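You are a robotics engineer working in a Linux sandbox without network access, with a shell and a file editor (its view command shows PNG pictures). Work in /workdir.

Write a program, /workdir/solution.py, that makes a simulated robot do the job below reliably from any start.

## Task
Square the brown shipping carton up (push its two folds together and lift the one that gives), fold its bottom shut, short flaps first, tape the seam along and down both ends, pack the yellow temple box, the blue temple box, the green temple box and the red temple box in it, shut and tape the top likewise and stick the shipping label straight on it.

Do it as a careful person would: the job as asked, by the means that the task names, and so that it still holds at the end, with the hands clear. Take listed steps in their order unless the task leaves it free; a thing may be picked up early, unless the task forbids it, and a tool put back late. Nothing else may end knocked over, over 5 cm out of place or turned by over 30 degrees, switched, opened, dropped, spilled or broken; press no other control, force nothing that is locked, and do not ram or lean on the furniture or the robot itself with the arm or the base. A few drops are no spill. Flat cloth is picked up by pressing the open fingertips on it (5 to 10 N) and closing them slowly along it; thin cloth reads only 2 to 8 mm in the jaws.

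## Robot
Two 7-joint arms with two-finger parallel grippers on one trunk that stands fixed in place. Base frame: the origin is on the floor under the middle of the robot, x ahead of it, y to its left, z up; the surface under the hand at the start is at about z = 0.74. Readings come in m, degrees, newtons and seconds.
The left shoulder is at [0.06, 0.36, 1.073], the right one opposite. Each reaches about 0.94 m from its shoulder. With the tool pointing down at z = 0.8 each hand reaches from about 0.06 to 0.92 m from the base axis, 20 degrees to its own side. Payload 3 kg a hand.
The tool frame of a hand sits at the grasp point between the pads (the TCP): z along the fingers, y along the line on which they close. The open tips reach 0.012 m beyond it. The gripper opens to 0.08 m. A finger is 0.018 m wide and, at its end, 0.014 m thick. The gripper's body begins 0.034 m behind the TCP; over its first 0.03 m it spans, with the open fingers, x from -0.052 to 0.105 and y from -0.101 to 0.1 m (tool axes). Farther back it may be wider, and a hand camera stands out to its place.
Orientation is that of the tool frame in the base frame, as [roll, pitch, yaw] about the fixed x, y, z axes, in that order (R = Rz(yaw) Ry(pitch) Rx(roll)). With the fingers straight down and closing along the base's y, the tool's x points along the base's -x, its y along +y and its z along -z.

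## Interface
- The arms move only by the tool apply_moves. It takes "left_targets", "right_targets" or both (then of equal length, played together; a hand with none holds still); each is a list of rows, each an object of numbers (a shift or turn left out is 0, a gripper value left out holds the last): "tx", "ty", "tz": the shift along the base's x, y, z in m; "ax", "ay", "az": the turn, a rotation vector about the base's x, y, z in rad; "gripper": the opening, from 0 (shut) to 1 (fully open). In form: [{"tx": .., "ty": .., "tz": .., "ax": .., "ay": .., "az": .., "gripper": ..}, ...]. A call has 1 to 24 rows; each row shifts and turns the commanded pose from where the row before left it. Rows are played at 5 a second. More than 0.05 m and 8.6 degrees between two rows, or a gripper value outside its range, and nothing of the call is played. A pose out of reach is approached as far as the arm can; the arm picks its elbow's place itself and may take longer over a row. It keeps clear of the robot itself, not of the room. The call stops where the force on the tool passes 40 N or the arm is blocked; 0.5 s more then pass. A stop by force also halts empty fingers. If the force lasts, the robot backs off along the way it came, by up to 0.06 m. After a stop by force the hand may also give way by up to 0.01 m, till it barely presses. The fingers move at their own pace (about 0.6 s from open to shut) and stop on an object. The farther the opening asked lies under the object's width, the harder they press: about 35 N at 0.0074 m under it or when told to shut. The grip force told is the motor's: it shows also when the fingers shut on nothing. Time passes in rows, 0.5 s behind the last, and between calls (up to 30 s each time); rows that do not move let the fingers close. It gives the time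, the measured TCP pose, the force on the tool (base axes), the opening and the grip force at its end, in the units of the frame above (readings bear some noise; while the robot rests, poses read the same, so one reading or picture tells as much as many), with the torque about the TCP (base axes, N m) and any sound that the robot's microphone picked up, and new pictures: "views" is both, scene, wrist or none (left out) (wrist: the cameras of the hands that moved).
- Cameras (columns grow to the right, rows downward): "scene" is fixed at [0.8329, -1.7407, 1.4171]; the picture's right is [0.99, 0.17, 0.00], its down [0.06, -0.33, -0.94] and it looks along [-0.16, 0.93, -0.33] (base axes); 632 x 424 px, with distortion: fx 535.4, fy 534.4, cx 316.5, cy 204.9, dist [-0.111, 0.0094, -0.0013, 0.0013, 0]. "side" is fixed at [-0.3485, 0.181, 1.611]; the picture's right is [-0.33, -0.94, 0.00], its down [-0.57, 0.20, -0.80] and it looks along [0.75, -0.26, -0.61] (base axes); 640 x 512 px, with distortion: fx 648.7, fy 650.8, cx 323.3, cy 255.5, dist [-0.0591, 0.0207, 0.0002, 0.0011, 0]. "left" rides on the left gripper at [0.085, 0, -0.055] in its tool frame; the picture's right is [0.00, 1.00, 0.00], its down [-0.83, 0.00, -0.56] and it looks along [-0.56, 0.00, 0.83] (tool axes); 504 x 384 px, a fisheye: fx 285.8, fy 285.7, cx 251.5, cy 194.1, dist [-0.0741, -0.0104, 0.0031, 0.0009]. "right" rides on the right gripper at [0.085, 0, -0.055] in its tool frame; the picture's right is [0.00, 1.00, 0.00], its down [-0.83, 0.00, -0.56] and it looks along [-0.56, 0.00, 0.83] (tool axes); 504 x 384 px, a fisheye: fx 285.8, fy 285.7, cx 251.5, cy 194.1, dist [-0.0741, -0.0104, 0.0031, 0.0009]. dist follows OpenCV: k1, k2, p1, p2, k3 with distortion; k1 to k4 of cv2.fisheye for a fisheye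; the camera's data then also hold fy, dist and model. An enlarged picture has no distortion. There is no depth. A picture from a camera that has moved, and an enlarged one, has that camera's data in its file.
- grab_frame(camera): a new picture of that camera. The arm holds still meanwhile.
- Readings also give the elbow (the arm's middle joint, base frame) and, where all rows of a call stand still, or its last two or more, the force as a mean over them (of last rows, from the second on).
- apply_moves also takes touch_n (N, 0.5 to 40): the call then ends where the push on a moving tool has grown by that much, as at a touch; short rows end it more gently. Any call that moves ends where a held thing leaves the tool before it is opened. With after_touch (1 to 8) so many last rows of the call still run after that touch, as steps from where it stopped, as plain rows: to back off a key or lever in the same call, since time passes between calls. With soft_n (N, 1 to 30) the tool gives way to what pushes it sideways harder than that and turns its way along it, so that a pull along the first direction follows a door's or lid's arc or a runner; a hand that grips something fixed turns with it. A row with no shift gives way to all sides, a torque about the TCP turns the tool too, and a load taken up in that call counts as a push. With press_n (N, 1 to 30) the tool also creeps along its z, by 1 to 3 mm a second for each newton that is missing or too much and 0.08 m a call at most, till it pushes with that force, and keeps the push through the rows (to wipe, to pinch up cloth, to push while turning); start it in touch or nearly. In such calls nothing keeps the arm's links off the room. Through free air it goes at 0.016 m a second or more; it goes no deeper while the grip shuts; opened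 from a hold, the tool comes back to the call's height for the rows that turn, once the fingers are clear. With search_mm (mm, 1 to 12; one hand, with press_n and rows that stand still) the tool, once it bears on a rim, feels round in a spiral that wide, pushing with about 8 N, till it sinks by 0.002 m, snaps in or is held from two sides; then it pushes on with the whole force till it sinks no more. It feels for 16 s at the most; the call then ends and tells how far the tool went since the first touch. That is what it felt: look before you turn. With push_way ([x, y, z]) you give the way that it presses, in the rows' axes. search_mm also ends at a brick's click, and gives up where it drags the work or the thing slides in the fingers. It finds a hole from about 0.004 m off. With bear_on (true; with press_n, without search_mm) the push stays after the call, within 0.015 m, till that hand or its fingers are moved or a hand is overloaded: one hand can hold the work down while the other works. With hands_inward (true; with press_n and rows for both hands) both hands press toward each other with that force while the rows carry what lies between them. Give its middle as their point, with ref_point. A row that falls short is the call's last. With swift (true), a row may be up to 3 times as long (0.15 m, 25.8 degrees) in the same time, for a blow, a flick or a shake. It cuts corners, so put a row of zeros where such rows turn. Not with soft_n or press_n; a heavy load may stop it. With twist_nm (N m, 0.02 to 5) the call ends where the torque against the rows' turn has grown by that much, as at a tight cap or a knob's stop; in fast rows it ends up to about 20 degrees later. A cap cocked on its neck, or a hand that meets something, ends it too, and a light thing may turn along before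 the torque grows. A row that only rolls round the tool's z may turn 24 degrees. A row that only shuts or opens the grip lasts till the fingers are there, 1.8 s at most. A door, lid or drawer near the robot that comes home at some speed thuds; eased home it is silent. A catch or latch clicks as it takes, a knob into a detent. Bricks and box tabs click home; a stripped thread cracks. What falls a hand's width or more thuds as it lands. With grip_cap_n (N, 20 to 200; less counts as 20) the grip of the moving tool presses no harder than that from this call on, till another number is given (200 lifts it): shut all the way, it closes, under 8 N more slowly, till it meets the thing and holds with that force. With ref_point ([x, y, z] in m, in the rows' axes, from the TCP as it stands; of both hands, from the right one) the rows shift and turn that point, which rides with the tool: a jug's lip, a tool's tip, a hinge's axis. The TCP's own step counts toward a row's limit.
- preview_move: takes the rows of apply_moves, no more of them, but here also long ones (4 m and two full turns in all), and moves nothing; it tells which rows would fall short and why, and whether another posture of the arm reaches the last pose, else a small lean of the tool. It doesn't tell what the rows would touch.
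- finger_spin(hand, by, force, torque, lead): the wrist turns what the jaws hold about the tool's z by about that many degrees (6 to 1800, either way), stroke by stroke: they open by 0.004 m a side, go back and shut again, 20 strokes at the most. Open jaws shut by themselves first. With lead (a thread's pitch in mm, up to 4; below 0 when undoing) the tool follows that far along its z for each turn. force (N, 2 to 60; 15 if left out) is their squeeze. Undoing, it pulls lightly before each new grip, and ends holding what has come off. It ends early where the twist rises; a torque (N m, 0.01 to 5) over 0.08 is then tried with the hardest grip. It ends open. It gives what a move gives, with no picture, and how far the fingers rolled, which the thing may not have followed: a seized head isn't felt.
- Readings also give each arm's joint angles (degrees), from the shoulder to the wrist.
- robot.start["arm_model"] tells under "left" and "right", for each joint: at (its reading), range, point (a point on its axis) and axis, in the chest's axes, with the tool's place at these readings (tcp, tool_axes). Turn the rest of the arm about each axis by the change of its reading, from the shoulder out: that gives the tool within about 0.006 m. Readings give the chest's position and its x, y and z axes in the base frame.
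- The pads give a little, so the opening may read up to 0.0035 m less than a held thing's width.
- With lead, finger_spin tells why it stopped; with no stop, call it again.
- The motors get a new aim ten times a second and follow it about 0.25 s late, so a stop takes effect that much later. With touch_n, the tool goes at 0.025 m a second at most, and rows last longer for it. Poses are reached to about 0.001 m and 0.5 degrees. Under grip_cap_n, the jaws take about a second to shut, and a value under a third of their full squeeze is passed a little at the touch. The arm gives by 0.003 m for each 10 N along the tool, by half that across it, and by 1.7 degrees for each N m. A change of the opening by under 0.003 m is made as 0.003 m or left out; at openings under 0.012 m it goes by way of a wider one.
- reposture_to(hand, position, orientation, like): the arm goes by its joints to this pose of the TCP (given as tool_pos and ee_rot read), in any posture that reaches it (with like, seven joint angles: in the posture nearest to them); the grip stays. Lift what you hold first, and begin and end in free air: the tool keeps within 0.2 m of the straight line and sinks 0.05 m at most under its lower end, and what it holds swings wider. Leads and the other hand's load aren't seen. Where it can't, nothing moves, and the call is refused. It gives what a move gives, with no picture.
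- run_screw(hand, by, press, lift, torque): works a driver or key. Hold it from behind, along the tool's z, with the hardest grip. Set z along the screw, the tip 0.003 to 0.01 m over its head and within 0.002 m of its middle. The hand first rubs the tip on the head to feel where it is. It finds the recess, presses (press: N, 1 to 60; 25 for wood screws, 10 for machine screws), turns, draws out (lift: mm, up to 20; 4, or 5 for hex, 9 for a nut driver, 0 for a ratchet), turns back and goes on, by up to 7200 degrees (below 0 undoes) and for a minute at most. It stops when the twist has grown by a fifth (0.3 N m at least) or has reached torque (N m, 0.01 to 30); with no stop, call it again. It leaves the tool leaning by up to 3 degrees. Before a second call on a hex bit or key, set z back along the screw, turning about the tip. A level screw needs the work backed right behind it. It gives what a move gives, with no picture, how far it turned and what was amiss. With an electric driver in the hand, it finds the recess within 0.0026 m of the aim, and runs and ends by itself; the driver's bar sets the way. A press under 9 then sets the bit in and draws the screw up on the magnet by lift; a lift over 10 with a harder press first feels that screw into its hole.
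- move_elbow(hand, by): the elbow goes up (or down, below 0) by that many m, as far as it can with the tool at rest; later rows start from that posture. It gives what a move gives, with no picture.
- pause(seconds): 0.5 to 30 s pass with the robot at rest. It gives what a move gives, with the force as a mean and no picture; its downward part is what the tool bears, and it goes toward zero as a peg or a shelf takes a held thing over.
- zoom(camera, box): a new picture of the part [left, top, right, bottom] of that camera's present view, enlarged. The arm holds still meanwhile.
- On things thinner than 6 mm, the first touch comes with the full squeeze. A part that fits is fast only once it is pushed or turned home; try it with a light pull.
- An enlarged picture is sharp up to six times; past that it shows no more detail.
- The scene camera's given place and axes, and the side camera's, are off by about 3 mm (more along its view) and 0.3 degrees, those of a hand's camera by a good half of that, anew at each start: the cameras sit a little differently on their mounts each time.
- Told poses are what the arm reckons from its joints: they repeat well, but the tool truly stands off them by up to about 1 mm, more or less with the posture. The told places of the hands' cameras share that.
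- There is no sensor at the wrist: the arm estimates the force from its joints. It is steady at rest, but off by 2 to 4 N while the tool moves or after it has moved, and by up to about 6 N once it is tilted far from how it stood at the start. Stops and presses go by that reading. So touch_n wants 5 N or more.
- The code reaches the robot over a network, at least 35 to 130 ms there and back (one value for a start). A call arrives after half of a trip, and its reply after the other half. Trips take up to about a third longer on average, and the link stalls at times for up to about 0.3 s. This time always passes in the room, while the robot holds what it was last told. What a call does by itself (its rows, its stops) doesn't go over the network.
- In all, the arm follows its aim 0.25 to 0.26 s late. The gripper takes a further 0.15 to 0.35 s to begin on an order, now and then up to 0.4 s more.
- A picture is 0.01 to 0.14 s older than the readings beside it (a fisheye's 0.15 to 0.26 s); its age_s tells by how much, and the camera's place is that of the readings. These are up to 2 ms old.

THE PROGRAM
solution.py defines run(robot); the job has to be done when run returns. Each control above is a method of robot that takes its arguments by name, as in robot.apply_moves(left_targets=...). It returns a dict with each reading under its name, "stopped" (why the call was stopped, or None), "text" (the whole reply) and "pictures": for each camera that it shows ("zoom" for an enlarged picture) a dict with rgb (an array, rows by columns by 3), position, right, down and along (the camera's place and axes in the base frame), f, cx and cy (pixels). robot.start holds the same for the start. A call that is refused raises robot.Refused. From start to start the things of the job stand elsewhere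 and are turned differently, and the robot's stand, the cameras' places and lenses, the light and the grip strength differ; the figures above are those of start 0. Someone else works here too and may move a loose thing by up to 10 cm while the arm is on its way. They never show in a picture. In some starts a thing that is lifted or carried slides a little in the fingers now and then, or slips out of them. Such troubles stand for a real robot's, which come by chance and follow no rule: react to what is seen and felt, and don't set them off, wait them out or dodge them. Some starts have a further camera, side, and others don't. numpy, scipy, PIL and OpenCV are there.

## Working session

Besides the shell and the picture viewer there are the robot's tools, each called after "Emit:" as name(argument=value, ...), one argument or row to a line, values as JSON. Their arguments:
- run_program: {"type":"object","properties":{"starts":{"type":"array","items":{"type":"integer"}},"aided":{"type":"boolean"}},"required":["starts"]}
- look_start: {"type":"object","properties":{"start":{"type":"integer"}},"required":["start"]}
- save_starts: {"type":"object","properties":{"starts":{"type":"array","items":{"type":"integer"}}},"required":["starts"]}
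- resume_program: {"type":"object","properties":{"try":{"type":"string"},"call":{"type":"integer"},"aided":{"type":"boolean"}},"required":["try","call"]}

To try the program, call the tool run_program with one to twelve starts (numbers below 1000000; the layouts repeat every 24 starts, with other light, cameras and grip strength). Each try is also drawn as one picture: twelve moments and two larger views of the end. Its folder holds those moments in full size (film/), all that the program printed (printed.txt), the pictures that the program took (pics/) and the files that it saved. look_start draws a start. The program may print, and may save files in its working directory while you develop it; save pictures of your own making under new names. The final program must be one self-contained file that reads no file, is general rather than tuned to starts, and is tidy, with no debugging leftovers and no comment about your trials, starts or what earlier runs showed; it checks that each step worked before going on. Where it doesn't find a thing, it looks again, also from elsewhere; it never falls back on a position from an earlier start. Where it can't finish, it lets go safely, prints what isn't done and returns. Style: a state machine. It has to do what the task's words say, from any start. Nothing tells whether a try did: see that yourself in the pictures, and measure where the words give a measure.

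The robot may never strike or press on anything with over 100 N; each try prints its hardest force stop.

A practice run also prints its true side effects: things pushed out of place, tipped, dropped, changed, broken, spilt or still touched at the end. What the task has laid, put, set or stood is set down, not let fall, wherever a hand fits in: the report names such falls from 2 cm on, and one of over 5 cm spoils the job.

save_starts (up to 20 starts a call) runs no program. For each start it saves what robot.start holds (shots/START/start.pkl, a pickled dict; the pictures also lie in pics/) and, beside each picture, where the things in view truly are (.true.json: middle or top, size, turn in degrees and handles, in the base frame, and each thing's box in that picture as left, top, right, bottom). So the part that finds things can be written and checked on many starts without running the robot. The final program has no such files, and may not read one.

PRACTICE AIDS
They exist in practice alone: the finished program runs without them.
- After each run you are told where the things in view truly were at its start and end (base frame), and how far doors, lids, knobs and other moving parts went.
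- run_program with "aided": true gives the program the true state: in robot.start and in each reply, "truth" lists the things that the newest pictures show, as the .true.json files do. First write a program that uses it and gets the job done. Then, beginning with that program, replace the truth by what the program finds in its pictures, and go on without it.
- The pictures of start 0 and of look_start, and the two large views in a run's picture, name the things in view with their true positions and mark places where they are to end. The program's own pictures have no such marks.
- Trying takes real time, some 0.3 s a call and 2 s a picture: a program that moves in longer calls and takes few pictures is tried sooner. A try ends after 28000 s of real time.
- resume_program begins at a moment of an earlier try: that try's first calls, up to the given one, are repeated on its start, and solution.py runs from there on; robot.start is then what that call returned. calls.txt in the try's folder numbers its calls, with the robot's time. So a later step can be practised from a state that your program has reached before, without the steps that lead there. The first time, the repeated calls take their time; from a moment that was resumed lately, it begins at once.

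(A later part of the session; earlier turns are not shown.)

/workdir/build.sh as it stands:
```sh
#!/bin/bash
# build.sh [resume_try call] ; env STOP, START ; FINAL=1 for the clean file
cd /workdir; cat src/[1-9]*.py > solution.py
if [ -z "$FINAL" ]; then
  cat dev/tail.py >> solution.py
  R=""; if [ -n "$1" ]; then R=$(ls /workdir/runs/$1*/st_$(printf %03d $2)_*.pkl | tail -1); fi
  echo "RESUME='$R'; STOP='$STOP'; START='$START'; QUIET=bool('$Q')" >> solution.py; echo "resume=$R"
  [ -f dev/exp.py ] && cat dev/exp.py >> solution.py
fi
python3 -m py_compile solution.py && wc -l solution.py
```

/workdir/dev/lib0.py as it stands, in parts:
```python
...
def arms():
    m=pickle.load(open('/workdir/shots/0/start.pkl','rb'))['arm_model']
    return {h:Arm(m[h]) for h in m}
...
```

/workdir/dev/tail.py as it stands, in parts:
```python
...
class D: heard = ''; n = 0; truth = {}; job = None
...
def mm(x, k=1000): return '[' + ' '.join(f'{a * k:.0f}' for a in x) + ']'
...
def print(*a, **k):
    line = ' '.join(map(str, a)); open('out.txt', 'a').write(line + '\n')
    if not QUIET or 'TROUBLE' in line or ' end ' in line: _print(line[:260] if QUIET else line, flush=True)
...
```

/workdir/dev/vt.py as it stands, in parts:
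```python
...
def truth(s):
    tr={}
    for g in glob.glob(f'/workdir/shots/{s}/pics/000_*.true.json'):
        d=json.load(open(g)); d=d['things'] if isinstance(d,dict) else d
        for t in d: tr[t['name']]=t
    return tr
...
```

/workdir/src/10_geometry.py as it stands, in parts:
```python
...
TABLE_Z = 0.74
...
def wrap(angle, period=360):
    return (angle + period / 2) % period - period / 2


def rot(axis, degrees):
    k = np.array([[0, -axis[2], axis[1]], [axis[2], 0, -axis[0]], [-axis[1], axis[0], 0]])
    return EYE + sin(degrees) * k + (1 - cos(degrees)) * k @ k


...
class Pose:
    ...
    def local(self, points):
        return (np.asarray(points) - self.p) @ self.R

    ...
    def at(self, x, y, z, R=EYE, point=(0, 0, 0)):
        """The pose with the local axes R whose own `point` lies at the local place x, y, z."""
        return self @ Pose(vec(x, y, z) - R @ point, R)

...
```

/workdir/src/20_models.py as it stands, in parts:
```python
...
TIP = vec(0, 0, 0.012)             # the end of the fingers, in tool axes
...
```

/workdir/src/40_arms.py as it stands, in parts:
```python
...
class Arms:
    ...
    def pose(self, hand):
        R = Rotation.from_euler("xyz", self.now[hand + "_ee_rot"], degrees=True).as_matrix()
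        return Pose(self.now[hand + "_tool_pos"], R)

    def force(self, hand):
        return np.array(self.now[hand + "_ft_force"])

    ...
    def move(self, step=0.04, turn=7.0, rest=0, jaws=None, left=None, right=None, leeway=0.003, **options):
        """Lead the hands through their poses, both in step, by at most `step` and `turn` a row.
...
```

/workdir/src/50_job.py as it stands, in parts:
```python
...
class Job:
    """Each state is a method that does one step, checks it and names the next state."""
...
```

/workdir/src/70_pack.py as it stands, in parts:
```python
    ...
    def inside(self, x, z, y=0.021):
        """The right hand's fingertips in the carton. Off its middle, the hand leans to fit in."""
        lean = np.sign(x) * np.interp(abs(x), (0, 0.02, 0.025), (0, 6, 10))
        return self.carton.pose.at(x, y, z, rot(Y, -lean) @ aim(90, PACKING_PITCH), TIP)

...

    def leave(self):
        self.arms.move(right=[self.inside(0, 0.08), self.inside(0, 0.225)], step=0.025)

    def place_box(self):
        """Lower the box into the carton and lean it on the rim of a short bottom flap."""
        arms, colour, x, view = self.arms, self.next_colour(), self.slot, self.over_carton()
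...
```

```bash
cd /workdir; rm dev/exp.py
python3 - <<'E'
import re
p='src/70_pack.py'; s=open(p).read()
s=re.sub(r'            print\(f"    \{D.n\} gap.*\n','',s)
s=s.replace('''    def leave(self):
        self.arms.move(right=[self.inside(0, 0.08), self.inside(0, 0.225)], step=0.025)
''','''    def leave(self):
        """Draw the hand out of the carton, up its middle."""
        height = np.clip(self.arms.pose("right")(TIP)[2] - TABLE_Z + 0.005, 0.08, 0.225)
        self.arms.move(right=[self.inside(0, height), self.inside(0, 0.225)], step=0.025)
''')
open(p,'w').write(s)
open('dev/tail.py','a').write('''_carry = Job.carry
def carry(s, *st):
    try: return _carry(s, *st)
    finally:
        A, turn, tilt = st[-1]; B = A.at(0, 0, 0, rot(X, turn)); t = D.truth.get('carton'); a = s.arms
        if t: 
            p = B.local(t['centre']); print(f"  {D.n} carried gap{s.gap*1000:.0f} skew{s.skew:.1f} N{(a.force('right') - a.force('left')) @ A.R[:, 0] / 2:.1f} F{mm(p)} lag{wrap(np.degrees(np.arctan2(p[2], p[1])) - np.degrees(np.arctan2(0.0228, 0.0868 * np.sign(p[1])))):.0f} n{t['n']}")
Job.carry = carry
''')
E
grep -n "print" src/*.py; Q=1 ./build.sh; cp -r src hist/src_089
```

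```text
src/90_run.py:103:            print(f"{state}: {trouble}")
src/90_run.py:105:    print("Not done: " + "; ".join(job.to_do) if job.to_do else "The carton is packed, taped and labelled.")
resume=
2095 solution.py
```

Emit:
run_program(
  starts=[145,155,156,164,166,152,144,154,159,161,162,160],
  aided=true,
)

```text
start 145: the program ran to its end; ended at 1447 s after 733 calls; force stops 0; side effects: none; picture: runs/089_start145/film.png
truly, at the start (base frame, m): brown shipping carton middle [0.662, -0.24, 0.742], turned -54.0 degrees; yellow temple box middle [0.437, -0.193, 0.757], turned 55.0 degrees; brown shipping carton inside top [0.626, -0.266, 0.828], turned -54.0 degrees; blue temple box middle [0.346, -0.128, 0.757], turned 177.0 degrees; green temple box middle [0.534, -0.054, 0.757], turned -9.0 degrees; red temple box middle [0.437, -0.006, 0.757], turned 48.0 degrees; shipping label middle [0.621, 0.03, 0.815], turned -55.0 degrees; brown shipping carton front bottom flap middle [0.586, -0.295, 0.742], turned to 0.0 degrees (shut 90.0, open 0.0); brown shipping carton left bottom flap middle [0.569, -0.264, 0.749], turned to 0.0 degrees (shut 90.0, open 0.0); label feeder middle [0.642, 0.045, 0.777], turned -55.0 degrees; brown shipping carton back bottom flap middle [0.686, -0.432, 0.752], turned to 0.0 degrees (shut 90.0, open 0.0); brown shipping carton right bottom flap middle [0.71, -0.459, 0.745], turned to -0.0 degrees (shut 90.0, open 0.0); brown shipping carton left wall middle [0.642, -0.211, 0.749], turned to 2.0 degrees (shut 90.0, open 0.0); brown shipping carton back wall middle [0.762, -0.377, 0.752], turned to 178.0 degrees (shut 90.0, open 0.0); brown shipping carton right wall middle [0.783, -0.406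, 0.745], turned to 2.0 degrees (shut 90.0, open 0.0); brown shipping carton left top flap middle [0.714, -0.159, 0.749], turned to 0.0 degrees (shut 90.0, open 0.0)
truly, at the end (base frame, m): brown shipping carton middle [0.626, -0.248, 0.792], turned -60.0 degrees; yellow temple box middle [0.514, -0.203, 0.764], turned 34.0 degrees; brown shipping carton inside top [0.552, -0.292, 0.748], turned -60.0 degrees; blue temple box middle [0.613, -0.365, 0.764], turned -151.0 degrees; green temple box middle [0.54, -0.237, 0.764], turned 34.0 degrees; red temple box middle [0.576, -0.3, 0.762], turned 32.0 degrees; shipping label middle [0.599, -0.286, 0.845], turned 30.0 degrees; brown shipping carton right top flap middle [0.592, -0.363, 0.839], turned to 89.9 degrees (shut 90.0, open 0.0); brown shipping carton back top flap middle [0.517, -0.319, 0.843], turned to 90.0 degrees (shut 90.0, open 0.0); brown shipping carton right wall middle [0.615, -0.399, 0.792], turned to 87.7 degrees (shut 90.0, open 0.0); brown shipping carton back wall middle [0.48, -0.341, 0.792], turned to 92.3 degrees (shut 90.0, open 0.0); brown shipping carton front top flap middle [0.589, -0.269, 0.843], turned to 90.2 degrees (shut 90.0, open 0.0); brown shipping carton left top flap middle [0.515, -0.226, 0.839], turned to 89.9 degrees (shut 90.0, open 0.0); brown shipping carton right bottom flap middle [0.592, -0.363, 0.745], turned to 89.7 degrees (shut 90.0, open 0.0); brown shipping carton back bottom flap middle [0.517, -0.319, 0.742], turned to 90.0 degrees (shut 90.0, open 0.0)
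truly, parts that move: brown shipping carton front bottom flap turns from 90 (shut) to 0 (open) degrees: 0 at the start, -1.5 to 90.3 on the way, 90 at the end; brown shipping carton left bottom flap turns from 90 (shut) to 0 (open) degrees: 0 at the start, -0.2 to 130.5 on the way, 89.7 at the end; brown shipping carton back bottom flap turns from 90 (shut) to 0 (open) degrees: 0 at the start, -4.2 to 90.4 on the way, 90 at the end; brown shipping carton right bottom flap turns from 90 (shut) to 0 (open) degrees: -0 at the start, -0.3 to 130.5 on the way, 89.7 at the end; brown shipping carton left wall turns from 90 (shut) to 0 (open) degrees: 2 at the start, 2 to 132.1 on the way, 87.7 at the end; brown shipping carton back wall turns from 90 (shut) to 0 (open) degrees: 178 at the start, 47.9 to 178 on the way, 92.3 at the end; brown shipping carton right wall turns from 90 (shut) to 0 (open) degrees: 2 at the start, 2 to 132.1 on the way, 87.7 at the end; brown shipping carton left top flap turns from 90 (shut) to 0 (open) degrees: 0 at the start, -0.9 to 131.4 on the way, 89.9 at the end
81 TROUBLE fold_long_flaps stopped in row 5 (left hand): the arm was blocked (arm near the other arm); the commanded pose is now the measured one ['fold_long_flaps:1064', 'move:692']
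218 TROUBLE tape_left_end the roller finds no firm board ['tape_left_end:1290', 'lt:2036']
733 end None real=2476 [] {'take_gun': 3, 'pick_box': 5, 'shift_box': 1}

start 155: the program ran to its end; ended at 1096 s after 540 calls; force stops 0; side effects: none; picture: runs/089_start155/film.png
truly, at the start (base frame, m): brown shipping carton middle [0.6, -0.248, 0.742], turned -35.0 degrees; yellow temple box middle [0.459, -0.131, 0.757], turned 36.0 degrees; brown shipping carton inside top [0.574, -0.284, 0.828], turned -35.0 degrees; blue temple box middle [0.405, -0.039, 0.757], turned 21.0 degrees; green temple box middle [0.549, 0.019, 0.757], turned 18.0 degrees; red temple box middle [0.708, -0.021, 0.757], turned -27.0 degrees; shipping label middle [0.628, 0.159, 0.815], turned -59.0 degrees; brown shipping carton left bottom flap middle [0.519, -0.301, 0.749], turned to 0.0 degrees (shut 90.0, open 0.0); brown shipping carton front bottom flap middle [0.546, -0.325, 0.742], turned to 0.0 degrees (shut 90.0, open 0.0); label feeder middle [0.651, 0.173, 0.777], turned -59.0 degrees; brown shipping carton back bottom flap middle [0.684, -0.423, 0.752], turned to 0.0 degrees (shut 90.0, open 0.0); brown shipping carton left wall middle [0.571, -0.228, 0.749], turned to 2.0 degrees (shut 90.0, open 0.0); brown shipping carton right bottom flap middle [0.715, -0.44, 0.745], turned to -0.0 degrees (shut 90.0, open 0.0); brown shipping carton back wall middle [0.739, -0.346, 0.752], turned to 178.0 degrees (shut 90.0, open 0.0); brown shipping carton right wall middle [0.767, -0.367, 0.745], turned to 2.0 degrees (shut 90.0, open 0.0); brown shipping carton left top flap middle [0.623, -0.154, 0.749], turned to 0.0 degrees (shut 90.0, open 0.0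)
truly, at the end (base frame, m): brown shipping carton middle [0.693, -0.183, 0.792], turned -59.0 degrees; yellow temple box middle [0.579, -0.141, 0.764], turned -145.0 degrees; brown shipping carton inside top [0.619, -0.227, 0.748], turned -59.0 degrees; blue temple box middle [0.681, -0.302, 0.764], turned 29.0 degrees; green temple box middle [0.605, -0.174, 0.764], turned 35.0 degrees; red temple box middle [0.643, -0.235, 0.762], turned 33.0 degrees; shipping label middle [0.667, -0.221, 0.845], turned 32.0 degrees; brown shipping carton back top flap middle [0.584, -0.255, 0.843], turned to 90.0 degrees (shut 90.0, open 0.0); brown shipping carton right top flap middle [0.659, -0.298, 0.839], turned to 89.8 degrees (shut 90.0, open 0.0); brown shipping carton back wall middle [0.547, -0.277, 0.792], turned to 92.1 degrees (shut 90.0, open 0.0); brown shipping carton right wall middle [0.682, -0.334, 0.792], turned to 87.9 degrees (shut 90.0, open 0.0); brown shipping carton front top flap middle [0.656, -0.205, 0.843], turned to 90.1 degrees (shut 90.0, open 0.0); brown shipping carton left top flap middle [0.581, -0.161, 0.839], turned to 89.8 degrees (shut 90.0, open 0.0)
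truly, parts that move: brown shipping carton left bottom flap turns from 90 (shut) to 0 (open) degrees: 0 at the start, -0.3 to 130.2 on the way, 89.7 at the end; brown shipping carton front bottom flap turns from 90 (shut) to 0 (open) degrees: 0 at the start, -1.5 to 90.3 on the way, 90 at the end; brown shipping carton back bottom flap turns from 90 (shut) to 0 (open) degrees: 0 at the start, -5.1 to 90.3 on the way, 90 at the end; brown shipping carton left wall turns from 90 (shut) to 0 (open) degrees: 2 at the start, 2 to 132.3 on the way, 87.9 at the end; brown shipping carton right bottom flap turns from 90 (shut) to 0 (open) degrees: -0 at the start, -0.9 to 131.9 on the way, 89.7 at the end; brown shipping carton back wall turns from 90 (shut) to 0 (open) degrees: 178 at the start, 47.7 to 178 on the way, 92.1 at the end; brown shipping carton right wall turns from 90 (shut) to 0 (open) degrees: 2 at the start, 2 to 132.3 on the way, 87.9 at the end; brown shipping carton left top flap turns from 90 (shut) to 0 (open) degrees: 0 at the start, -0.7 to 131.5 on the way, 89.8 at the end
214 TROUBLE place_box stopped in row 7 (right hand): the held thing left the tool; the commanded pose is now the measured one ['place_box:1632', 'move:692']
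254 TROUBLE place_box stopped in row 5 (right hand): the held thing left the tool; the commanded pose is now the measured one ['place_box:1632', 'move:692']
540 end None real=1875 [] {'take_gun': 2, 'pick_box': 7, 'shift_box': 1}

start 156: the program ran to its end; ended at 1089 s after 523 calls; force stops 0; side effects: none; picture: runs/089_start156/film.png
truly, at the start (base frame, m): brown shipping carton middle [0.628, -0.2, 0.742], turned -34.0 degrees; yellow temple box middle [0.456, -0.097, 0.757], turned 40.0 degrees; brown shipping carton inside top [0.604, -0.237, 0.828], turned -34.0 degrees; blue temple box middle [0.365, -0.044, 0.757], turned -12.0 degrees; green temple box middle [0.564, -0.006, 0.757], turned 57.0 degrees; red temple box middle [0.488, 0.042, 0.757], turned 48.0 degrees; shipping label middle [0.618, 0.144, 0.815], turned -30.0 degrees; brown shipping carton left bottom flap middle [0.549, -0.255, 0.749], turned to 0.0 degrees (shut 90.0, open 0.0); brown shipping carton front bottom flap middle [0.576, -0.278, 0.742], turned to 0.0 degrees (shut 90.0, open 0.0); label feeder middle [0.631, 0.166, 0.777], turned -30.0 degrees; brown shipping carton left wall middle [0.599, -0.18, 0.749], turned to 2.0 degrees (shut 90.0, open 0.0); brown shipping carton back bottom flap middle [0.717, -0.372, 0.752], turned to 0.0 degrees (shut 90.0, open 0.0); brown shipping carton left top flap middle [0.649, -0.106, 0.749], turned to 0.0 degrees (shut 90.0, open 0.0); brown shipping carton front top flap middle [0.681, -0.122, 0.742], turned to 0.0 degrees (shut 90.0, open 0.0); brown shipping carton back wall middle [0.77, -0.294, 0.752], turned to 178.0 degrees (shut 90.0, open 0.0); brown shipping carton right bottom flap middle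 [0.749, -0.389, 0.745], turned to -0.0 degrees (shut 90.0, open 0.0)
truly, at the end (base frame, m): brown shipping carton middle [0.698, -0.183, 0.792], turned -60.0 degrees; yellow temple box middle [0.583, -0.142, 0.764], turned 35.0 degrees; brown shipping carton inside top [0.623, -0.226, 0.748], turned -60.0 degrees; blue temple box middle [0.673, -0.304, 0.764], turned -158.0 degrees; green temple box middle [0.609, -0.175, 0.764], turned 35.0 degrees; red temple box middle [0.643, -0.231, 0.762], turned 30.0 degrees; shipping label middle [0.671, -0.223, 0.845], turned 30.0 degrees; brown shipping carton back top flap middle [0.588, -0.253, 0.843], turned to 90.0 degrees (shut 90.0, open 0.0); brown shipping carton right top flap middle [0.662, -0.298, 0.839], turned to 89.9 degrees (shut 90.0, open 0.0); brown shipping carton back wall middle [0.551, -0.275, 0.792], turned to 92.2 degrees (shut 90.0, open 0.0); brown shipping carton right wall middle [0.685, -0.335, 0.792], turned to 87.8 degrees (shut 90.0, open 0.0); brown shipping carton front top flap middle [0.661, -0.204, 0.843], turned to 90.2 degrees (shut 90.0, open 0.0); brown shipping carton left top flap middle [0.587, -0.16, 0.839], turned to 89.9 degrees (shut 90.0, open 0.0)
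truly, parts that move: brown shipping carton left bottom flap turns from 90 (shut) to 0 (open) degrees: 0 at the start, -0.3 to 130.8 on the way, 89.7 at the end; brown shipping carton front bottom flap turns from 90 (shut) to 0 (open) degrees: 0 at the start, -1.1 to 90.3 on the way, 90 at the end; brown shipping carton left wall turns from 90 (shut) to 0 (open) degrees: 2 at the start, 2 to 132.5 on the way, 87.8 at the end; brown shipping carton back bottom flap turns from 90 (shut) to 0 (open) degrees: 0 at the start, -5.4 to 90.3 on the way, 90 at the end; brown shipping carton left top flap turns from 90 (shut) to 0 (open) degrees: 0 at the start, -0.8 to 130.4 on the way, 89.9 at the end; brown shipping carton front top flap turns from 90 (shut) to 0 (open) degrees: 0 at the start, -8.2 to 90.3 on the way, 90.2 at the end; brown shipping carton back wall turns from 90 (shut) to 0 (open) degrees: 178 at the start, 47.5 to 178 on the way, 92.2 at the end; brown shipping carton right bottom flap turns from 90 (shut) to 0 (open) degrees: -0 at the start, -0.4 to 129.5 on the way, 89.7 at the end
209 TROUBLE pick_box the yellow box is not in the jaws ['pick_box:1558', 'require:759']
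523 end None real=1948 [] {'take_gun': 2, 'pick_box': 6, 'shift_box': 1}

start 164: the program ran to its end; ended at 982 s after 441 calls; force stops 0; side effects: none; picture: runs/089_start164/film.png
truly, at the start (base frame, m): brown shipping carton middle [0.624, -0.3, 0.742], turned -30.0 degrees; yellow temple box middle [0.453, -0.145, 0.757], turned -146.0 degrees; brown shipping carton inside top [0.602, -0.339, 0.828], turned -30.0 degrees; blue temple box middle [0.495, 0.017, 0.757], turned 143.0 degrees; green temple box middle [0.58, -0.048, 0.757], turned 44.0 degrees; red temple box middle [0.378, -0.081, 0.757], turned -138.0 degrees; shipping label middle [0.618, 0.087, 0.815], turned -30.0 degrees; brown shipping carton left bottom flap middle [0.549, -0.361, 0.749], turned to 0.0 degrees (shut 90.0, open 0.0); brown shipping carton front bottom flap middle [0.578, -0.382, 0.742], turned to 0.0 degrees (shut 90.0, open 0.0); brown shipping carton left wall middle [0.594, -0.283, 0.749], turned to 2.0 degrees (shut 90.0, open 0.0); label feeder middle [0.63, 0.11, 0.777], turned -30.0 degrees; brown shipping carton left top flap middle [0.639, -0.205, 0.749], turned to 0.0 degrees (shut 90.0, open 0.0); brown shipping carton front top flap middle [0.671, -0.219, 0.742], turned to 0.0 degrees (shut 90.0, open 0.0); brown shipping carton back bottom flap middle [0.725, -0.466, 0.752], turned to 0.0 degrees (shut 90.0, open 0.0); brown shipping carton back wall middle [0.772, -0.385, 0.752], turned to 178.0 degrees (shut 90.0, open 0.0); brown shipping carton right bottom flap middle [0.758, -0.48, 0.745], turned to -0.0 degrees (shut 90.0, open 0.0)
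truly, at the end (base frame, m): brown shipping carton middle [0.662, -0.212, 0.792], turned -60.0 degrees; yellow temple box middle [0.543, -0.177, 0.764], turned -142.0 degrees; brown shipping carton inside top [0.587, -0.256, 0.748], turned -60.0 degrees; blue temple box middle [0.629, -0.332, 0.764], turned -163.0 degrees; green temple box middle [0.572, -0.208, 0.764], turned 38.0 degrees; red temple box middle [0.605, -0.262, 0.76], turned -150.0 degrees; shipping label middle [0.618, 0.087, 0.815], turned -30.0 degrees; brown shipping carton back top flap middle [0.545, -0.287, 0.869], turned to 53.2 degrees (shut 90.0, open 0.0); brown shipping carton right top flap middle [0.627, -0.327, 0.84], turned to 88.8 degrees (shut 90.0, open 0.0); brown shipping carton back wall middle [0.515, -0.304, 0.792], turned to 92.0 degrees (shut 90.0, open 0.0); brown shipping carton right wall middle [0.65, -0.363, 0.792], turned to 88.0 degrees (shut 90.0, open 0.0); brown shipping carton front top flap middle [0.632, -0.229, 0.869], turned to 53.2 degrees (shut 90.0, open 0.0); brown shipping carton left top flap middle [0.55, -0.189, 0.84], turned to 88.8 degrees (shut 90.0, open 0.0); brown shipping carton right bottom flap middle [0.627, -0.327, 0.745], turned to 89.7 degrees (shut 90.0, open 0.0); brown shipping carton back bottom flap middle [0.552, -0.282, 0.742], turned to 90.0 degrees (shut 90.0, open 0.0)
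truly, parts that move: brown shipping carton left bottom flap turns from 90 (shut) to 0 (open) degrees: 0 at the start, -0.8 to 128.8 on the way, 89.7 at the end; brown shipping carton front bottom flap turns from 90 (shut) to 0 (open) degrees: 0 at the start, -1.5 to 90.3 on the way, 90 at the end; brown shipping carton left wall turns from 90 (shut) to 0 (open) degrees: 2 at the start, 2 to 132.4 on the way, 88 at the end; brown shipping carton left top flap turns from 90 (shut) to 0 (open) degrees: 0 at the start, -0.5 to 131.4 on the way, 88.8 at the end; brown shipping carton front top flap turns from 90 (shut) to 0 (open) degrees: 0 at the start, -7.4 to 90.4 on the way, 53.2 at the end; brown shipping carton back bottom flap turns from 90 (shut) to 0 (open) degrees: 0 at the start, -5.2 to 90.3 on the way, 90 at the end; brown shipping carton back wall turns from 90 (shut) to 0 (open) degrees: 178 at the start, 47.6 to 178 on the way, 92 at the end; brown shipping carton right bottom flap turns from 90 (shut) to 0 (open) degrees: -0 at the start, -0 to 129.9 on the way, 89.7 at the end
220 TROUBLE pick_box a finger meets something at the yellow box ['pick_box:1554', 'require:759']
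441 end None real=1634 ['tape its top', 'put the tape gun back', 'stick the label on straight'] {'take_gun': 14, 'pick_box': 6, 'shift_box': 1}

start 166: the program ran to its end; ended at 1050 s after 501 calls; force stops 0; side effects: none; picture: runs/089_start166/film.png
truly, at the start (base frame, m): brown shipping carton middle [0.603, -0.212, 0.742], turned -47.0 degrees; yellow temple box middle [0.454, -0.101, 0.757], turned 38.0 degrees; brown shipping carton inside top [0.571, -0.242, 0.828], turned -47.0 degrees; blue temple box middle [0.399, -0.018, 0.757], turned 40.0 degrees; green temple box middle [0.547, 0.002, 0.757], turned -154.0 degrees; red temple box middle [0.52, 0.086, 0.757], turned -131.0 degrees; shipping label middle [0.638, 0.157, 0.815], turned -31.0 degrees; label feeder middle [0.651, 0.179, 0.777], turned -31.0 degrees; brown shipping carton front bottom flap middle [0.535, -0.276, 0.742], turned to 0.0 degrees (shut 90.0, open 0.0); brown shipping carton left bottom flap middle [0.514, -0.248, 0.749], turned to 0.0 degrees (shut 90.0, open 0.0); brown shipping carton back bottom flap middle [0.652, -0.399, 0.752], turned to 0.0 degrees (shut 90.0, open 0.0); brown shipping carton left wall middle [0.579, -0.186, 0.749], turned to 2.0 degrees (shut 90.0, open 0.0); brown shipping carton back wall middle [0.72, -0.335, 0.752], turned to 178.0 degrees (shut 90.0, open 0.0); brown shipping carton right bottom flap middle [0.679, -0.422, 0.745], turned to -0.0 degrees (shut 90.0, open 0.0); brown shipping carton right wall middle [0.744, -0.36, 0.745], turned to 2.0 degrees (shut 90.0, open 0.0); carton leaflet middle [0.882, -0.034, 0.888], turned -41.0 degrees
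truly, at the end (base frame, m): brown shipping carton middle [0.693, -0.185, 0.792], turned -60.0 degrees; yellow temple box middle [0.582, -0.138, 0.764], turned 32.0 degrees; brown shipping carton inside top [0.618, -0.229, 0.748], turned -60.0 degrees; blue temple box middle [0.679, -0.303, 0.764], turned 29.0 degrees; green temple box middle [0.604, -0.174, 0.764], turned -148.0 degrees; red temple box middle [0.642, -0.232, 0.762], turned 30.0 degrees; shipping label middle [0.665, -0.223, 0.845], turned 30.0 degrees; brown shipping carton back top flap middle [0.583, -0.255, 0.843], turned to 90.0 degrees (shut 90.0, open 0.0); brown shipping carton right top flap middle [0.658, -0.299, 0.839], turned to 89.9 degrees (shut 90.0, open 0.0); brown shipping carton back wall middle [0.546, -0.277, 0.792], turned to 91.9 degrees (shut 90.0, open 0.0); brown shipping carton right wall middle [0.681, -0.336, 0.792], turned to 88.1 degrees (shut 90.0, open 0.0); brown shipping carton front top flap middle [0.656, -0.207, 0.843], turned to 90.1 degrees (shut 90.0, open 0.0); brown shipping carton left top flap middle [0.581, -0.163, 0.839], turned to 89.9 degrees (shut 90.0, open 0.0)
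truly, parts that move: brown shipping carton front bottom flap turns from 90 (shut) to 0 (open) degrees: 0 at the start, -1.5 to 90.3 on the way, 90 at the end; brown shipping carton left bottom flap turns from 90 (shut) to 0 (open) degrees: 0 at the start, -0.4 to 130.5 on the way, 89.7 at the end; brown shipping carton back bottom flap turns from 90 (shut) to 0 (open) degrees: 0 at the start, -5.2 to 90.3 on the way, 90 at the end; brown shipping carton left wall turns from 90 (shut) to 0 (open) degrees: 2 at the start, 2 to 132 on the way, 88.1 at the end; brown shipping carton back wall turns from 90 (shut) to 0 (open) degrees: 178 at the start, 48 to 178 on the way, 91.9 at the end; brown shipping carton right bottom flap turns from 90 (shut) to 0 (open) degrees: -0 at the start, -0.4 to 131.2 on the way, 89.7 at the end; brown shipping carton right wall turns from 90 (shut) to 0 (open) degrees: 2 at the start, 2 to 132 on the way, 88.1 at the end; brown shipping carton left top flap turns from 90 (shut) to 0 (open) degrees: 0 at the start, -0.8 to 131.4 on the way, 89.9 at the end
501 end None real=1732 [] {'take_gun': 2, 'pick_box': 4}

start 152: the program ran to its end; ended at 1093 s after 527 calls; force stops 0; side effects: none; picture: runs/089_start152/film.png
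truly, at the start (base frame, m): brown shipping carton middle [0.645, -0.239, 0.742], turned -45.0 degrees; yellow temple box middle [0.457, -0.165, 0.757], turned 47.0 degrees; brown shipping carton inside top [0.613, -0.271, 0.828], turned -45.0 degrees; blue temple box middle [0.378, -0.091, 0.757], turned 20.0 degrees; green temple box middle [0.564, -0.059, 0.757], turned 46.0 degrees; red temple box middle [0.507, -0.002, 0.757], turned 43.0 degrees; shipping label middle [0.634, 0.068, 0.815], turned -45.0 degrees; brown shipping carton front bottom flap middle [0.578, -0.305, 0.742], turned to 0.0 degrees (shut 90.0, open 0.0); brown shipping carton left bottom flap middle [0.556, -0.278, 0.749], turned to 0.0 degrees (shut 90.0, open 0.0); brown shipping carton back bottom flap middle [0.699, -0.426, 0.752], turned to 0.0 degrees (shut 90.0, open 0.0); brown shipping carton right bottom flap middle [0.726, -0.448, 0.745], turned to -0.0 degrees (shut 90.0, open 0.0); label feeder middle [0.653, 0.087, 0.777], turned -45.0 degrees; brown shipping carton left wall middle [0.62, -0.214, 0.749], turned to 2.0 degrees (shut 90.0, open 0.0); brown shipping carton back wall middle [0.765, -0.359, 0.752], turned to 178.0 degrees (shut 90.0, open 0.0); brown shipping carton right wall middle [0.79, -0.384, 0.745], turned to 2.0 degrees (shut 90.0, open 0.0); brown shipping carton left top flap middle [0.684, -0.151, 0.749], turned to 0.0 degrees (shut 90.0, open 0.0)
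truly, at the end (base frame, m): brown shipping carton middle [0.662, -0.215, 0.792], turned -60.0 degrees; yellow temple box middle [0.548, -0.171, 0.764], turned 33.0 degrees; brown shipping carton inside top [0.587, -0.258, 0.748], turned -60.0 degrees; blue temple box middle [0.647, -0.332, 0.764], turned 29.0 degrees; green temple box middle [0.574, -0.204, 0.764], turned 33.0 degrees; red temple box middle [0.609, -0.262, 0.762], turned 31.0 degrees; shipping label middle [0.633, -0.255, 0.845], turned 29.0 degrees; brown shipping carton right top flap middle [0.626, -0.33, 0.839], turned to 89.9 degrees (shut 90.0, open 0.0); brown shipping carton back top flap middle [0.552, -0.285, 0.843], turned to 90.0 degrees (shut 90.0, open 0.0); brown shipping carton back wall middle [0.515, -0.307, 0.792], turned to 92.1 degrees (shut 90.0, open 0.0); brown shipping carton right wall middle [0.649, -0.366, 0.792], turned to 87.9 degrees (shut 90.0, open 0.0); brown shipping carton front top flap middle [0.624, -0.236, 0.843], turned to 90.2 degrees (shut 90.0, open 0.0); brown shipping carton left top flap middle [0.55, -0.192, 0.839], turned to 89.9 degrees (shut 90.0, open 0.0); brown shipping carton back bottom flap middle [0.552, -0.285, 0.742], turned to 90.0 degrees (shut 90.0, open 0.0)
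truly, parts that move: brown shipping carton front bottom flap turns from 90 (shut) to 0 (open) degrees: 0 at the start, -1.5 to 90.3 on the way, 90 at the end; brown shipping carton left bottom flap turns from 90 (shut) to 0 (open) degrees: 0 at the start, -0.3 to 130.4 on the way, 89.7 at the end; brown shipping carton back bottom flap turns from 90 (shut) to 0 (open) degrees: 0 at the start, -12.1 to 90.3 on the way, 90 at the end; brown shipping carton right bottom flap turns from 90 (shut) to 0 (open) degrees: -0 at the start, -0.1 to 130.2 on the way, 89.7 at the end; brown shipping carton left wall turns from 90 (shut) to 0 (open) degrees: 2 at the start, 2 to 131.8 on the way, 87.9 at the end; brown shipping carton back wall turns from 90 (shut) to 0 (open) degrees: 178 at the start, 48.2 to 178 on the way, 92.1 at the end; brown shipping carton right wall turns from 90 (shut) to 0 (open) degrees: 2 at the start, 2 to 131.8 on the way, 87.9 at the end; brown shipping carton left top flap turns from 90 (shut) to 0 (open) degrees: 0 at the start, -1.1 to 131.5 on the way, 89.9 at the end
215 TROUBLE pick_box the yellow box is not in the jaws ['pick_box:1558', 'require:759']
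527 end None real=1893 [] {'take_gun': 2, 'pick_box': 6, 'shift_box': 1}

start 144: the program ran to its end; ended at 406 s after 203 calls; force stops 0; side effects: none; picture: runs/089_start144/film.png
truly, at the start (base frame, m): brown shipping carton middle [0.6, -0.251, 0.742], turned -34.0 degrees; yellow temple box middle [0.392, -0.103, 0.757], turned 36.0 degrees; brown shipping carton inside top [0.575, -0.288, 0.828], turned -34.0 degrees; blue temple box middle [0.375, -0.013, 0.757], turned 55.0 degrees; green temple box middle [0.531, -0.035, 0.757], turned 52.0 degrees; red temple box middle [0.486, 0.065, 0.757], turned -86.0 degrees; shipping label middle [0.595, 0.126, 0.815], turned -38.0 degrees; label feeder middle [0.611, 0.146, 0.777], turned -38.0 degrees; brown shipping carton left bottom flap middle [0.52, -0.306, 0.749], turned to 0.0 degrees (shut 90.0, open 0.0); brown shipping carton front bottom flap middle [0.547, -0.329, 0.742], turned to 0.0 degrees (shut 90.0, open 0.0); brown shipping carton left wall middle [0.57, -0.231, 0.749], turned to 2.0 degrees (shut 90.0, open 0.0); brown shipping carton back bottom flap middle [0.688, -0.423, 0.752], turned to 0.0 degrees (shut 90.0, open 0.0); brown shipping carton left top flap middle [0.621, -0.157, 0.749], turned to 0.0 degrees (shut 90.0, open 0.0); brown shipping carton back wall middle [0.741, -0.346, 0.752], turned to 178.0 degrees (shut 90.0, open 0.0); brown shipping carton front top flap middle [0.652, -0.173, 0.742], turned to 0.0 degrees (shut 90.0, open 0.0); brown shipping carton right bottom flap middle [0.72, -0.44, 0.745], turned to -0.0 degrees (shut 90.0, open 0.0)
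truly, at the end (base frame, m): brown shipping carton middle [0.509, -0.288, 0.876], turned -54.0 degrees; yellow temple box middle [0.392, -0.103, 0.757], turned 36.0 degrees; brown shipping carton inside top [0.58, -0.237, 0.921], turned -54.0 degrees; blue temple box middle [0.375, -0.013, 0.757], turned 55.0 degrees; green temple box middle [0.531, -0.035, 0.757], turned 52.0 degrees; red temple box middle [0.486, 0.065, 0.757], turned -86.0 degrees; shipping label middle [0.595, 0.126, 0.815], turned -38.0 degrees; brown shipping carton right bottom flap middle [0.629, -0.302, 0.923], turned to 90.0 degrees (shut 90.0, open 0.0); brown shipping carton front bottom flap middle [0.544, -0.262, 0.927], turned to 90.3 degrees (shut 90.0, open 0.0); brown shipping carton right wall middle [0.653, -0.338, 0.876], turned to 87.9 degrees (shut 90.0, open 0.0); brown shipping carton back bottom flap middle [0.618, -0.216, 0.927], turned to 90.3 degrees (shut 90.0, open 0.0); brown shipping carton left bottom flap middle [0.534, -0.176, 0.923], turned to 90.0 degrees (shut 90.0, open 0.0); brown shipping carton front top flap middle [0.51, -0.287, 0.783], turned to 1.1 degrees (shut 90.0, open 0.0); brown shipping carton right top flap middle [0.652, -0.337, 0.787], turned to 1.3 degrees (shut 90.0, open 0.0); brown shipping carton back wall middle [0.653, -0.19, 0.876], turned to 92.1 degrees (shut 90.0, open 0.0); brown shipping carton left wall middle [0.51, -0.14, 0.876], turned to 87.9 degrees (shut 90.0, open 0.0)
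truly, parts that move: brown shipping carton left bottom flap turns from 90 (shut) to 0 (open) degrees: 0 at the start, 0 to 129.7 on the way, 90 at the end; brown shipping carton front bottom flap turns from 90 (shut) to 0 (open) degrees: 0 at the start, -1.5 to 90.3 on the way, 90.3 at the end; brown shipping carton left wall turns from 90 (shut) to 0 (open) degrees: 2 at the start, 2 to 131.7 on the way, 87.9 at the end; brown shipping carton back bottom flap turns from 90 (shut) to 0 (open) degrees: 0 at the start, -5 to 90.3 on the way, 90.3 at the end; brown shipping carton left top flap turns from 90 (shut) to 0 (open) degrees: 0 at the start, -0.5 to 0 on the way, -0.3 at the end; brown shipping carton back wall turns from 90 (shut) to 0 (open) degrees: 178 at the start, 48.3 to 178 on the way, 92.1 at the end; brown shipping carton front top flap turns from 90 (shut) to 0 (open) degrees: 0 at the start, 0 to 1.3 on the way, 1.1 at the end; brown shipping carton right bottom flap turns from 90 (shut) to 0 (open) degrees: -0 at the start, -0 to 130 on the way, 90 at the end
163 TROUBLE return_gun stopped (right hand): the held thing left the tool; the commanded pose is now the measured one ['return_gun:1308', 'carry_gun:1185']
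176 TROUBLE take_gun a pose is out of reach ['take_gun:1134', 'swing_gun:1113']
184 TROUBLE take_gun a pose is out of reach ['take_gun:1134', 'swing_gun:1113']
192 TROUBLE take_gun a pose is out of reach ['take_gun:1134', 'swing_gun:1113']
200 TROUBLE take_gun a pose is out of reach ['take_gun:1134', 'swing_gun:1113']
203 end None real=667 ['tape its bottom', 'pack the boxes', 'fold its top', 'tape its top', 'put the tape gun back', 'stick the label on straight'] {'take_gun': 5}

start 154: the program ran to its end; ended at 1132 s after 538 calls; force stops 0; side effects: none; picture: runs/089_start154/film.png
truly, at the start (base frame, m): brown shipping carton middle [0.645, -0.168, 0.742], turned -45.0 degrees; yellow temple box middle [0.457, -0.094, 0.757], turned 47.0 degrees; brown shipping carton inside top [0.613, -0.2, 0.828], turned -45.0 degrees; blue temple box middle [0.349, -0.054, 0.757], turned -92.0 degrees; green temple box middle [0.564, 0.012, 0.757], turned 46.0 degrees; red temple box middle [0.507, 0.069, 0.757], turned 43.0 degrees; shipping label middle [0.634, 0.139, 0.815], turned -45.0 degrees; label feeder middle [0.653, 0.158, 0.777], turned -45.0 degrees; brown shipping carton back bottom flap middle [0.699, -0.355, 0.752], turned to 0.0 degrees (shut 90.0, open 0.0); brown shipping carton front bottom flap middle [0.579, -0.235, 0.742], turned to 0.0 degrees (shut 90.0, open 0.0); brown shipping carton left bottom flap middle [0.556, -0.207, 0.749], turned to 0.0 degrees (shut 90.0, open 0.0); brown shipping carton right bottom flap middle [0.726, -0.377, 0.745], turned to -0.0 degrees (shut 90.0, open 0.0); brown shipping carton back wall middle [0.765, -0.288, 0.752], turned to 178.0 degrees (shut 90.0, open 0.0); brown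 shipping carton left top flap middle [0.684, -0.08, 0.749], turned to 0.0 degrees (shut 90.0, open 0.0); brown shipping carton left wall middle [0.62, -0.143, 0.749], turned to 2.0 degrees (shut 90.0, open 0.0); brown shipping carton right wall middle [0.79, -0.313, 0.745], turned to 2.0 degrees (shut 90.0, open 0.0)
truly, at the end (base frame, m): brown shipping carton middle [0.698, -0.179, 0.792], turned -60.0 degrees; yellow temple box middle [0.586, -0.136, 0.764], turned 35.0 degrees; brown shipping carton inside top [0.623, -0.223, 0.748], turned -60.0 degrees; blue temple box middle [0.684, -0.299, 0.764], turned -151.0 degrees; green temple box middle [0.609, -0.171, 0.764], turned -145.0 degrees; red temple box middle [0.648, -0.233, 0.762], turned 32.0 degrees; shipping label middle [0.67, -0.216, 0.845], turned 30.0 degrees; brown shipping carton back top flap middle [0.589, -0.251, 0.843], turned to 90.0 degrees (shut 90.0, open 0.0); brown shipping carton right top flap middle [0.663, -0.295, 0.839], turned to 89.9 degrees (shut 90.0, open 0.0); brown shipping carton back wall middle [0.551, -0.273, 0.792], turned to 92.3 degrees (shut 90.0, open 0.0); brown shipping carton right wall middle [0.686, -0.331, 0.792], turned to 87.7 degrees (shut 90.0, open 0.0); brown shipping carton front top flap middle [0.661, -0.201, 0.843], turned to 90.1 degrees (shut 90.0, open 0.0)
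truly, parts that move: brown shipping carton back bottom flap turns from 90 (shut) to 0 (open) degrees: 0 at the start, -10.2 to 90.3 on the way, 90 at the end; brown shipping carton front bottom flap turns from 90 (shut) to 0 (open) degrees: 0 at the start, -1.4 to 90.3 on the way, 90 at the end; brown shipping carton left bottom flap turns from 90 (shut) to 0 (open) degrees: 0 at the start, -0.2 to 130.2 on the way, 89.7 at the end; brown shipping carton right bottom flap turns from 90 (shut) to 0 (open) degrees: -0 at the start, -0.3 to 130.9 on the way, 89.7 at the end; brown shipping carton back wall turns from 90 (shut) to 0 (open) degrees: 178 at the start, 48.3 to 178 on the way, 92.3 at the end; brown shipping carton left top flap turns from 90 (shut) to 0 (open) degrees: 0 at the start, -1 to 131.5 on the way, 89.9 at the end; brown shipping carton left wall turns from 90 (shut) to 0 (open) degrees: 2 at the start, 2 to 131.7 on the way, 87.7 at the end; brown shipping carton right wall turns from 90 (shut) to 0 (open) degrees: 2 at the start, 2 to 131.7 on the way, 87.7 at the end
276 TROUBLE pick_box stopped in row 4 (right hand): the held thing left the tool; the commanded pose is now the measured one ['pick_box:1557', 'move:692']
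538 end None real=1884 [] {'take_gun': 2, 'pick_box': 6, 'shift_box': 1}

start 159: the program ran to its end; ended at 1116 s after 526 calls; force stops 0; side effects: none; picture: runs/089_start159/film.png
truly, at the start (base frame, m): brown shipping carton middle [0.645, -0.168, 0.742], turned -45.0 degrees; yellow temple box middle [0.457, -0.094, 0.757], turned 47.0 degrees; brown shipping carton inside top [0.613, -0.2, 0.828], turned -45.0 degrees; blue temple box middle [0.368, -0.05, 0.757], turned 135.0 degrees; green temple box middle [0.554, 0.098, 0.757], turned 149.0 degrees; red temple box middle [0.46, 0.03, 0.757], turned -136.0 degrees; shipping label middle [0.634, 0.139, 0.815], turned -45.0 degrees; label feeder middle [0.653, 0.158, 0.777], turned -45.0 degrees; brown shipping carton left bottom flap middle [0.556, -0.207, 0.749], turned to 0.0 degrees (shut 90.0, open 0.0); brown shipping carton front bottom flap middle [0.578, -0.235, 0.742], turned to 0.0 degrees (shut 90.0, open 0.0); brown shipping carton left wall middle [0.62, -0.144, 0.749], turned to 2.0 degrees (shut 90.0, open 0.0); brown shipping carton back bottom flap middle [0.699, -0.355, 0.752], turned to 0.0 degrees (shut 90.0, open 0.0); brown shipping carton right bottom flap middle [0.726, -0.377, 0.745], turned to -0.0 degrees (shut 90.0, open 0.0); brown shipping carton left top flap middle [0.684, -0.08, 0.749], turned to 0.0 degrees (shut 90.0, open 0.0); brown shipping carton back wall middle [0.765, -0.289, 0.752], turned to 178.0 degrees (shut 90.0, open 0.0)
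truly, at the end (base frame, m): brown shipping carton middle [0.696, -0.178, 0.792], turned -59.0 degrees; yellow temple box middle [0.582, -0.14, 0.764], turned 37.0 degrees; brown shipping carton inside top [0.622, -0.223, 0.748], turned -59.0 degrees; blue temple box middle [0.682, -0.299, 0.764], turned 28.0 degrees; green temple box middle [0.606, -0.174, 0.764], turned -143.0 degrees; red temple box middle [0.642, -0.232, 0.762], turned -149.0 degrees; shipping label middle [0.67, -0.215, 0.845], turned 31.0 degrees; brown shipping carton back top flap middle [0.588, -0.251, 0.843], turned to 90.0 degrees (shut 90.0, open 0.0); brown shipping carton right top flap middle [0.662, -0.294, 0.839], turned to 89.9 degrees (shut 90.0, open 0.0); brown shipping carton back wall middle [0.551, -0.273, 0.792], turned to 92.3 degrees (shut 90.0, open 0.0); brown shipping carton right wall middle [0.686, -0.33, 0.792], turned to 87.7 degrees (shut 90.0, open 0.0); brown shipping carton front top flap middle [0.659, -0.2, 0.843], turned to 90.1 degrees (shut 90.0, open 0.0)
truly, parts that move: brown shipping carton left bottom flap turns from 90 (shut) to 0 (open) degrees: 0 at the start, 0 to 132.3 on the way, 89.7 at the end; brown shipping carton front bottom flap turns from 90 (shut) to 0 (open) degrees: 0 at the start, -0.8 to 90.3 on the way, 90 at the end; brown shipping carton left wall turns from 90 (shut) to 0 (open) degrees: 2 at the start, 2 to 132.2 on the way, 87.7 at the end; brown shipping carton back bottom flap turns from 90 (shut) to 0 (open) degrees: 0 at the start, -5.3 to 90.3 on the way, 90 at the end; brown shipping carton right bottom flap turns from 90 (shut) to 0 (open) degrees: -0 at the start, -0 to 130.2 on the way, 89.7 at the end; brown shipping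 carton left top flap turns from 90 (shut) to 0 (open) degrees: 0 at the start, -0.6 to 131.4 on the way, 89.9 at the end; brown shipping carton back wall turns from 90 (shut) to 0 (open) degrees: 178 at the start, 47.8 to 178 on the way, 92.3 at the end; brown shipping carton right wall turns from 90 (shut) to 0 (open) degrees: 2 at the start, 2 to 132.2 on the way, 87.7 at the end
55 TROUBLE fold_short_flaps the hand does not pass between the long flaps ['fold_short_flaps:1025', 'require:759']
526 end None real=1858 [] {'take_gun': 2, 'pick_box': 5, 'shift_box': 1}

start 161: the program ran to its end; ended at 324 s after 151 calls; force stops 0; side effects: none; picture: runs/089_start161/film.png
truly, at the start (base frame, m): brown shipping carton middle [0.645, -0.168, 0.742], turned -45.0 degrees; yellow temple box middle [0.457, -0.094, 0.757], turned 47.0 degrees; brown shipping carton inside top [0.613, -0.2, 0.828], turned -45.0 degrees; blue temple box middle [0.401, -0.038, 0.757], turned 43.0 degrees; green temple box middle [0.564, 0.012, 0.757], turned 46.0 degrees; red temple box middle [0.468, 0.083, 0.757], turned -145.0 degrees; shipping label middle [0.634, 0.139, 0.815], turned -45.0 degrees; label feeder middle [0.653, 0.158, 0.777], turned -45.0 degrees; brown shipping carton left bottom flap middle [0.556, -0.207, 0.749], turned to 0.0 degrees (shut 90.0, open 0.0); brown shipping carton front bottom flap middle [0.578, -0.235, 0.742], turned to 0.0 degrees (shut 90.0, open 0.0); brown shipping carton left wall middle [0.62, -0.144, 0.749], turned to 2.0 degrees (shut 90.0, open 0.0); brown shipping carton back bottom flap middle [0.699, -0.355, 0.752], turned to 0.0 degrees (shut 90.0, open 0.0); brown shipping carton left top flap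 middle [0.684, -0.08, 0.749], turned to 0.0 degrees (shut 90.0, open 0.0); brown shipping carton back wall middle [0.765, -0.289, 0.752], turned to 178.0 degrees (shut 90.0, open 0.0); brown shipping carton right bottom flap middle [0.726, -0.377, 0.745], turned to -0.0 degrees (shut 90.0, open 0.0); brown shipping carton front top flap middle [0.711, -0.102, 0.742], turned to 0.0 degrees (shut 90.0, open 0.0)
truly, at the end (base frame, m): brown shipping carton middle [0.625, -0.234, 0.876], turned -26.0 degrees; yellow temple box middle [0.457, -0.094, 0.757], turned 47.0 degrees; brown shipping carton inside top [0.663, -0.156, 0.921], turned -26.0 degrees; blue temple box middle [0.401, -0.038, 0.757], turned 43.0 degrees; green temple box middle [0.564, 0.012, 0.757], turned 46.0 degrees; red temple box middle [0.468, 0.083, 0.757], turned -145.0 degrees; shipping label middle [0.634, 0.139, 0.815], turned -45.0 degrees; brown shipping carton front bottom flap middle [0.64, -0.203, 0.953], turned to 53.2 degrees (shut 90.0, open 0.0); brown shipping carton left bottom flap middle [0.594, -0.124, 0.924], turned to 88.9 degrees (shut 90.0, open 0.0); brown shipping carton right bottom flap middle [0.737, -0.19, 0.924], turned to 88.9 degrees (shut 90.0, open 0.0); brown shipping carton front top flap middle [0.625, -0.234, 0.783], turned to 0.5 degrees (shut 90.0, open 0.0)
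truly, parts that move: brown shipping carton left bottom flap turns from 90 (shut) to 0 (open) degrees: 0 at the start, 0 to 130.9 on the way, 88.9 at the end; brown shipping carton front bottom flap turns from 90 (shut) to 0 (open) degrees: 0 at the start, -1.4 to 90.3 on the way, 53.2 at the end; brown shipping carton left wall turns from 90 (shut) to 0 (open) degrees: 2 at the start, 2 to 132.1 on the way, 87.8 at the end; brown shipping carton back bottom flap turns from 90 (shut) to 0 (open) degrees: 0 at the start, -5.3 to 90.3 on the way, 53.2 at the end; brown shipping carton left top flap turns from 90 (shut) to 0 (open) degrees: 0 at the start, -0.6 to 0 on the way, -0.5 at the end; brown shipping carton back wall turns from 90 (shut) to 0 (open) degrees: 178 at the start, 47.9 to 178 on the way, 92.2 at the end; brown shipping carton right bottom flap turns from 90 (shut) to 0 (open) degrees: -0 at the start, -0 to 130.5 on the way, 88.9 at the end; brown shipping carton front top flap turns from 90 (shut) to 0 (open) degrees: 0 at the start, -0.3 to 2 on the way, 0.5 at the end
98 TROUBLE take_gun stopped in row 9 (right hand): the held thing left the tool; the commanded pose is now the measured one ['take_gun:1145', 'move:692']
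126 TROUBLE tape_right_end the roller finds no firm board ['tape_right_end:1251', 'lt:2036']
140 TROUBLE look_again_for_gun the standing carton is not where it was ['look_again_for_gun:1376', 'looks_shut:1077']
144 TROUBLE look_again_for_gun the standing carton is not where it was ['look_again_for_gun:1376', 'looks_shut:1077']
148 TROUBLE look_again_for_gun the standing carton is not where it was ['look_again_for_gun:1376', 'looks_shut:1077']
151 end None real=559 ['tape its bottom', 'pack the boxes', 'fold its top', 'tape its top', 'put the tape gun back', 'stick the label on straight'] {'take_gun': 2}

start 162: the program ran to its end; ended at 1087 s after 512 calls; force stops 0; side effects: none; picture: runs/089_start162/film.png
truly, at the start (base frame, m): brown shipping carton middle [0.645, -0.168, 0.742], turned -45.0 degrees; yellow temple box middle [0.449, -0.107, 0.757], turned 76.0 degrees; brown shipping carton inside top [0.613, -0.2, 0.828], turned -45.0 degrees; blue temple box middle [0.401, -0.038, 0.757], turned 43.0 degrees; green temple box middle [0.583, 0.025, 0.757], turned 37.0 degrees; red temple box middle [0.465, 0.081, 0.757], turned 47.0 degrees; shipping label middle [0.634, 0.139, 0.815], turned -45.0 degrees; label feeder middle [0.653, 0.158, 0.777], turned -45.0 degrees; brown shipping carton front bottom flap middle [0.578, -0.235, 0.742], turned to 0.0 degrees (shut 90.0, open 0.0); brown shipping carton back bottom flap middle [0.699, -0.355, 0.752], turned to 0.0 degrees (shut 90.0, open 0.0); brown shipping carton left bottom flap middle [0.556, -0.207, 0.749], turned to 0.0 degrees (shut 90.0, open 0.0); brown shipping carton right bottom flap middle [0.726, -0.377, 0.745], turned to -0.0 degrees (shut 90.0, open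 0.0); brown shipping carton back wall middle [0.765, -0.289, 0.752], turned to 178.0 degrees (shut 90.0, open 0.0); brown shipping carton left wall middle [0.62, -0.144, 0.749], turned to 2.0 degrees (shut 90.0, open 0.0); brown shipping carton right wall middle [0.79, -0.314, 0.745], turned to 2.0 degrees (shut 90.0, open 0.0); brown shipping carton left top flap middle [0.684, -0.08, 0.749], turned to 0.0 degrees (shut 90.0, open 0.0)
truly, at the end (base frame, m): brown shipping carton middle [0.694, -0.181, 0.792], turned -60.0 degrees; yellow temple box middle [0.584, -0.139, 0.764], turned 37.0 degrees; brown shipping carton inside top [0.619, -0.225, 0.748], turned -60.0 degrees; blue temple box middle [0.68, -0.303, 0.764], turned 29.0 degrees; green temple box middle [0.661, -0.265, 0.764], turned 29.0 degrees; red temple box middle [0.627, -0.204, 0.762], turned 32.0 degrees; shipping label middle [0.666, -0.222, 0.845], turned 30.0 degrees; brown shipping carton back top flap middle [0.585, -0.252, 0.843], turned to 90.0 degrees (shut 90.0, open 0.0); brown shipping carton right top flap middle [0.659, -0.296, 0.839], turned to 89.9 degrees (shut 90.0, open 0.0); brown shipping carton back wall middle [0.547, -0.274, 0.792], turned to 92.2 degrees (shut 90.0, open 0.0); brown shipping carton right wall middle [0.682, -0.333, 0.792], turned to 87.8 degrees (shut 90.0, open 0.0); brown shipping carton front top flap middle [0.657, -0.203, 0.843], turned to 90.1 degrees (shut 90.0, open 0.0); brown shipping carton left top flap middle [0.582, -0.159, 0.839], turned to 89.9 degrees (shut 90.0, open 0.0)
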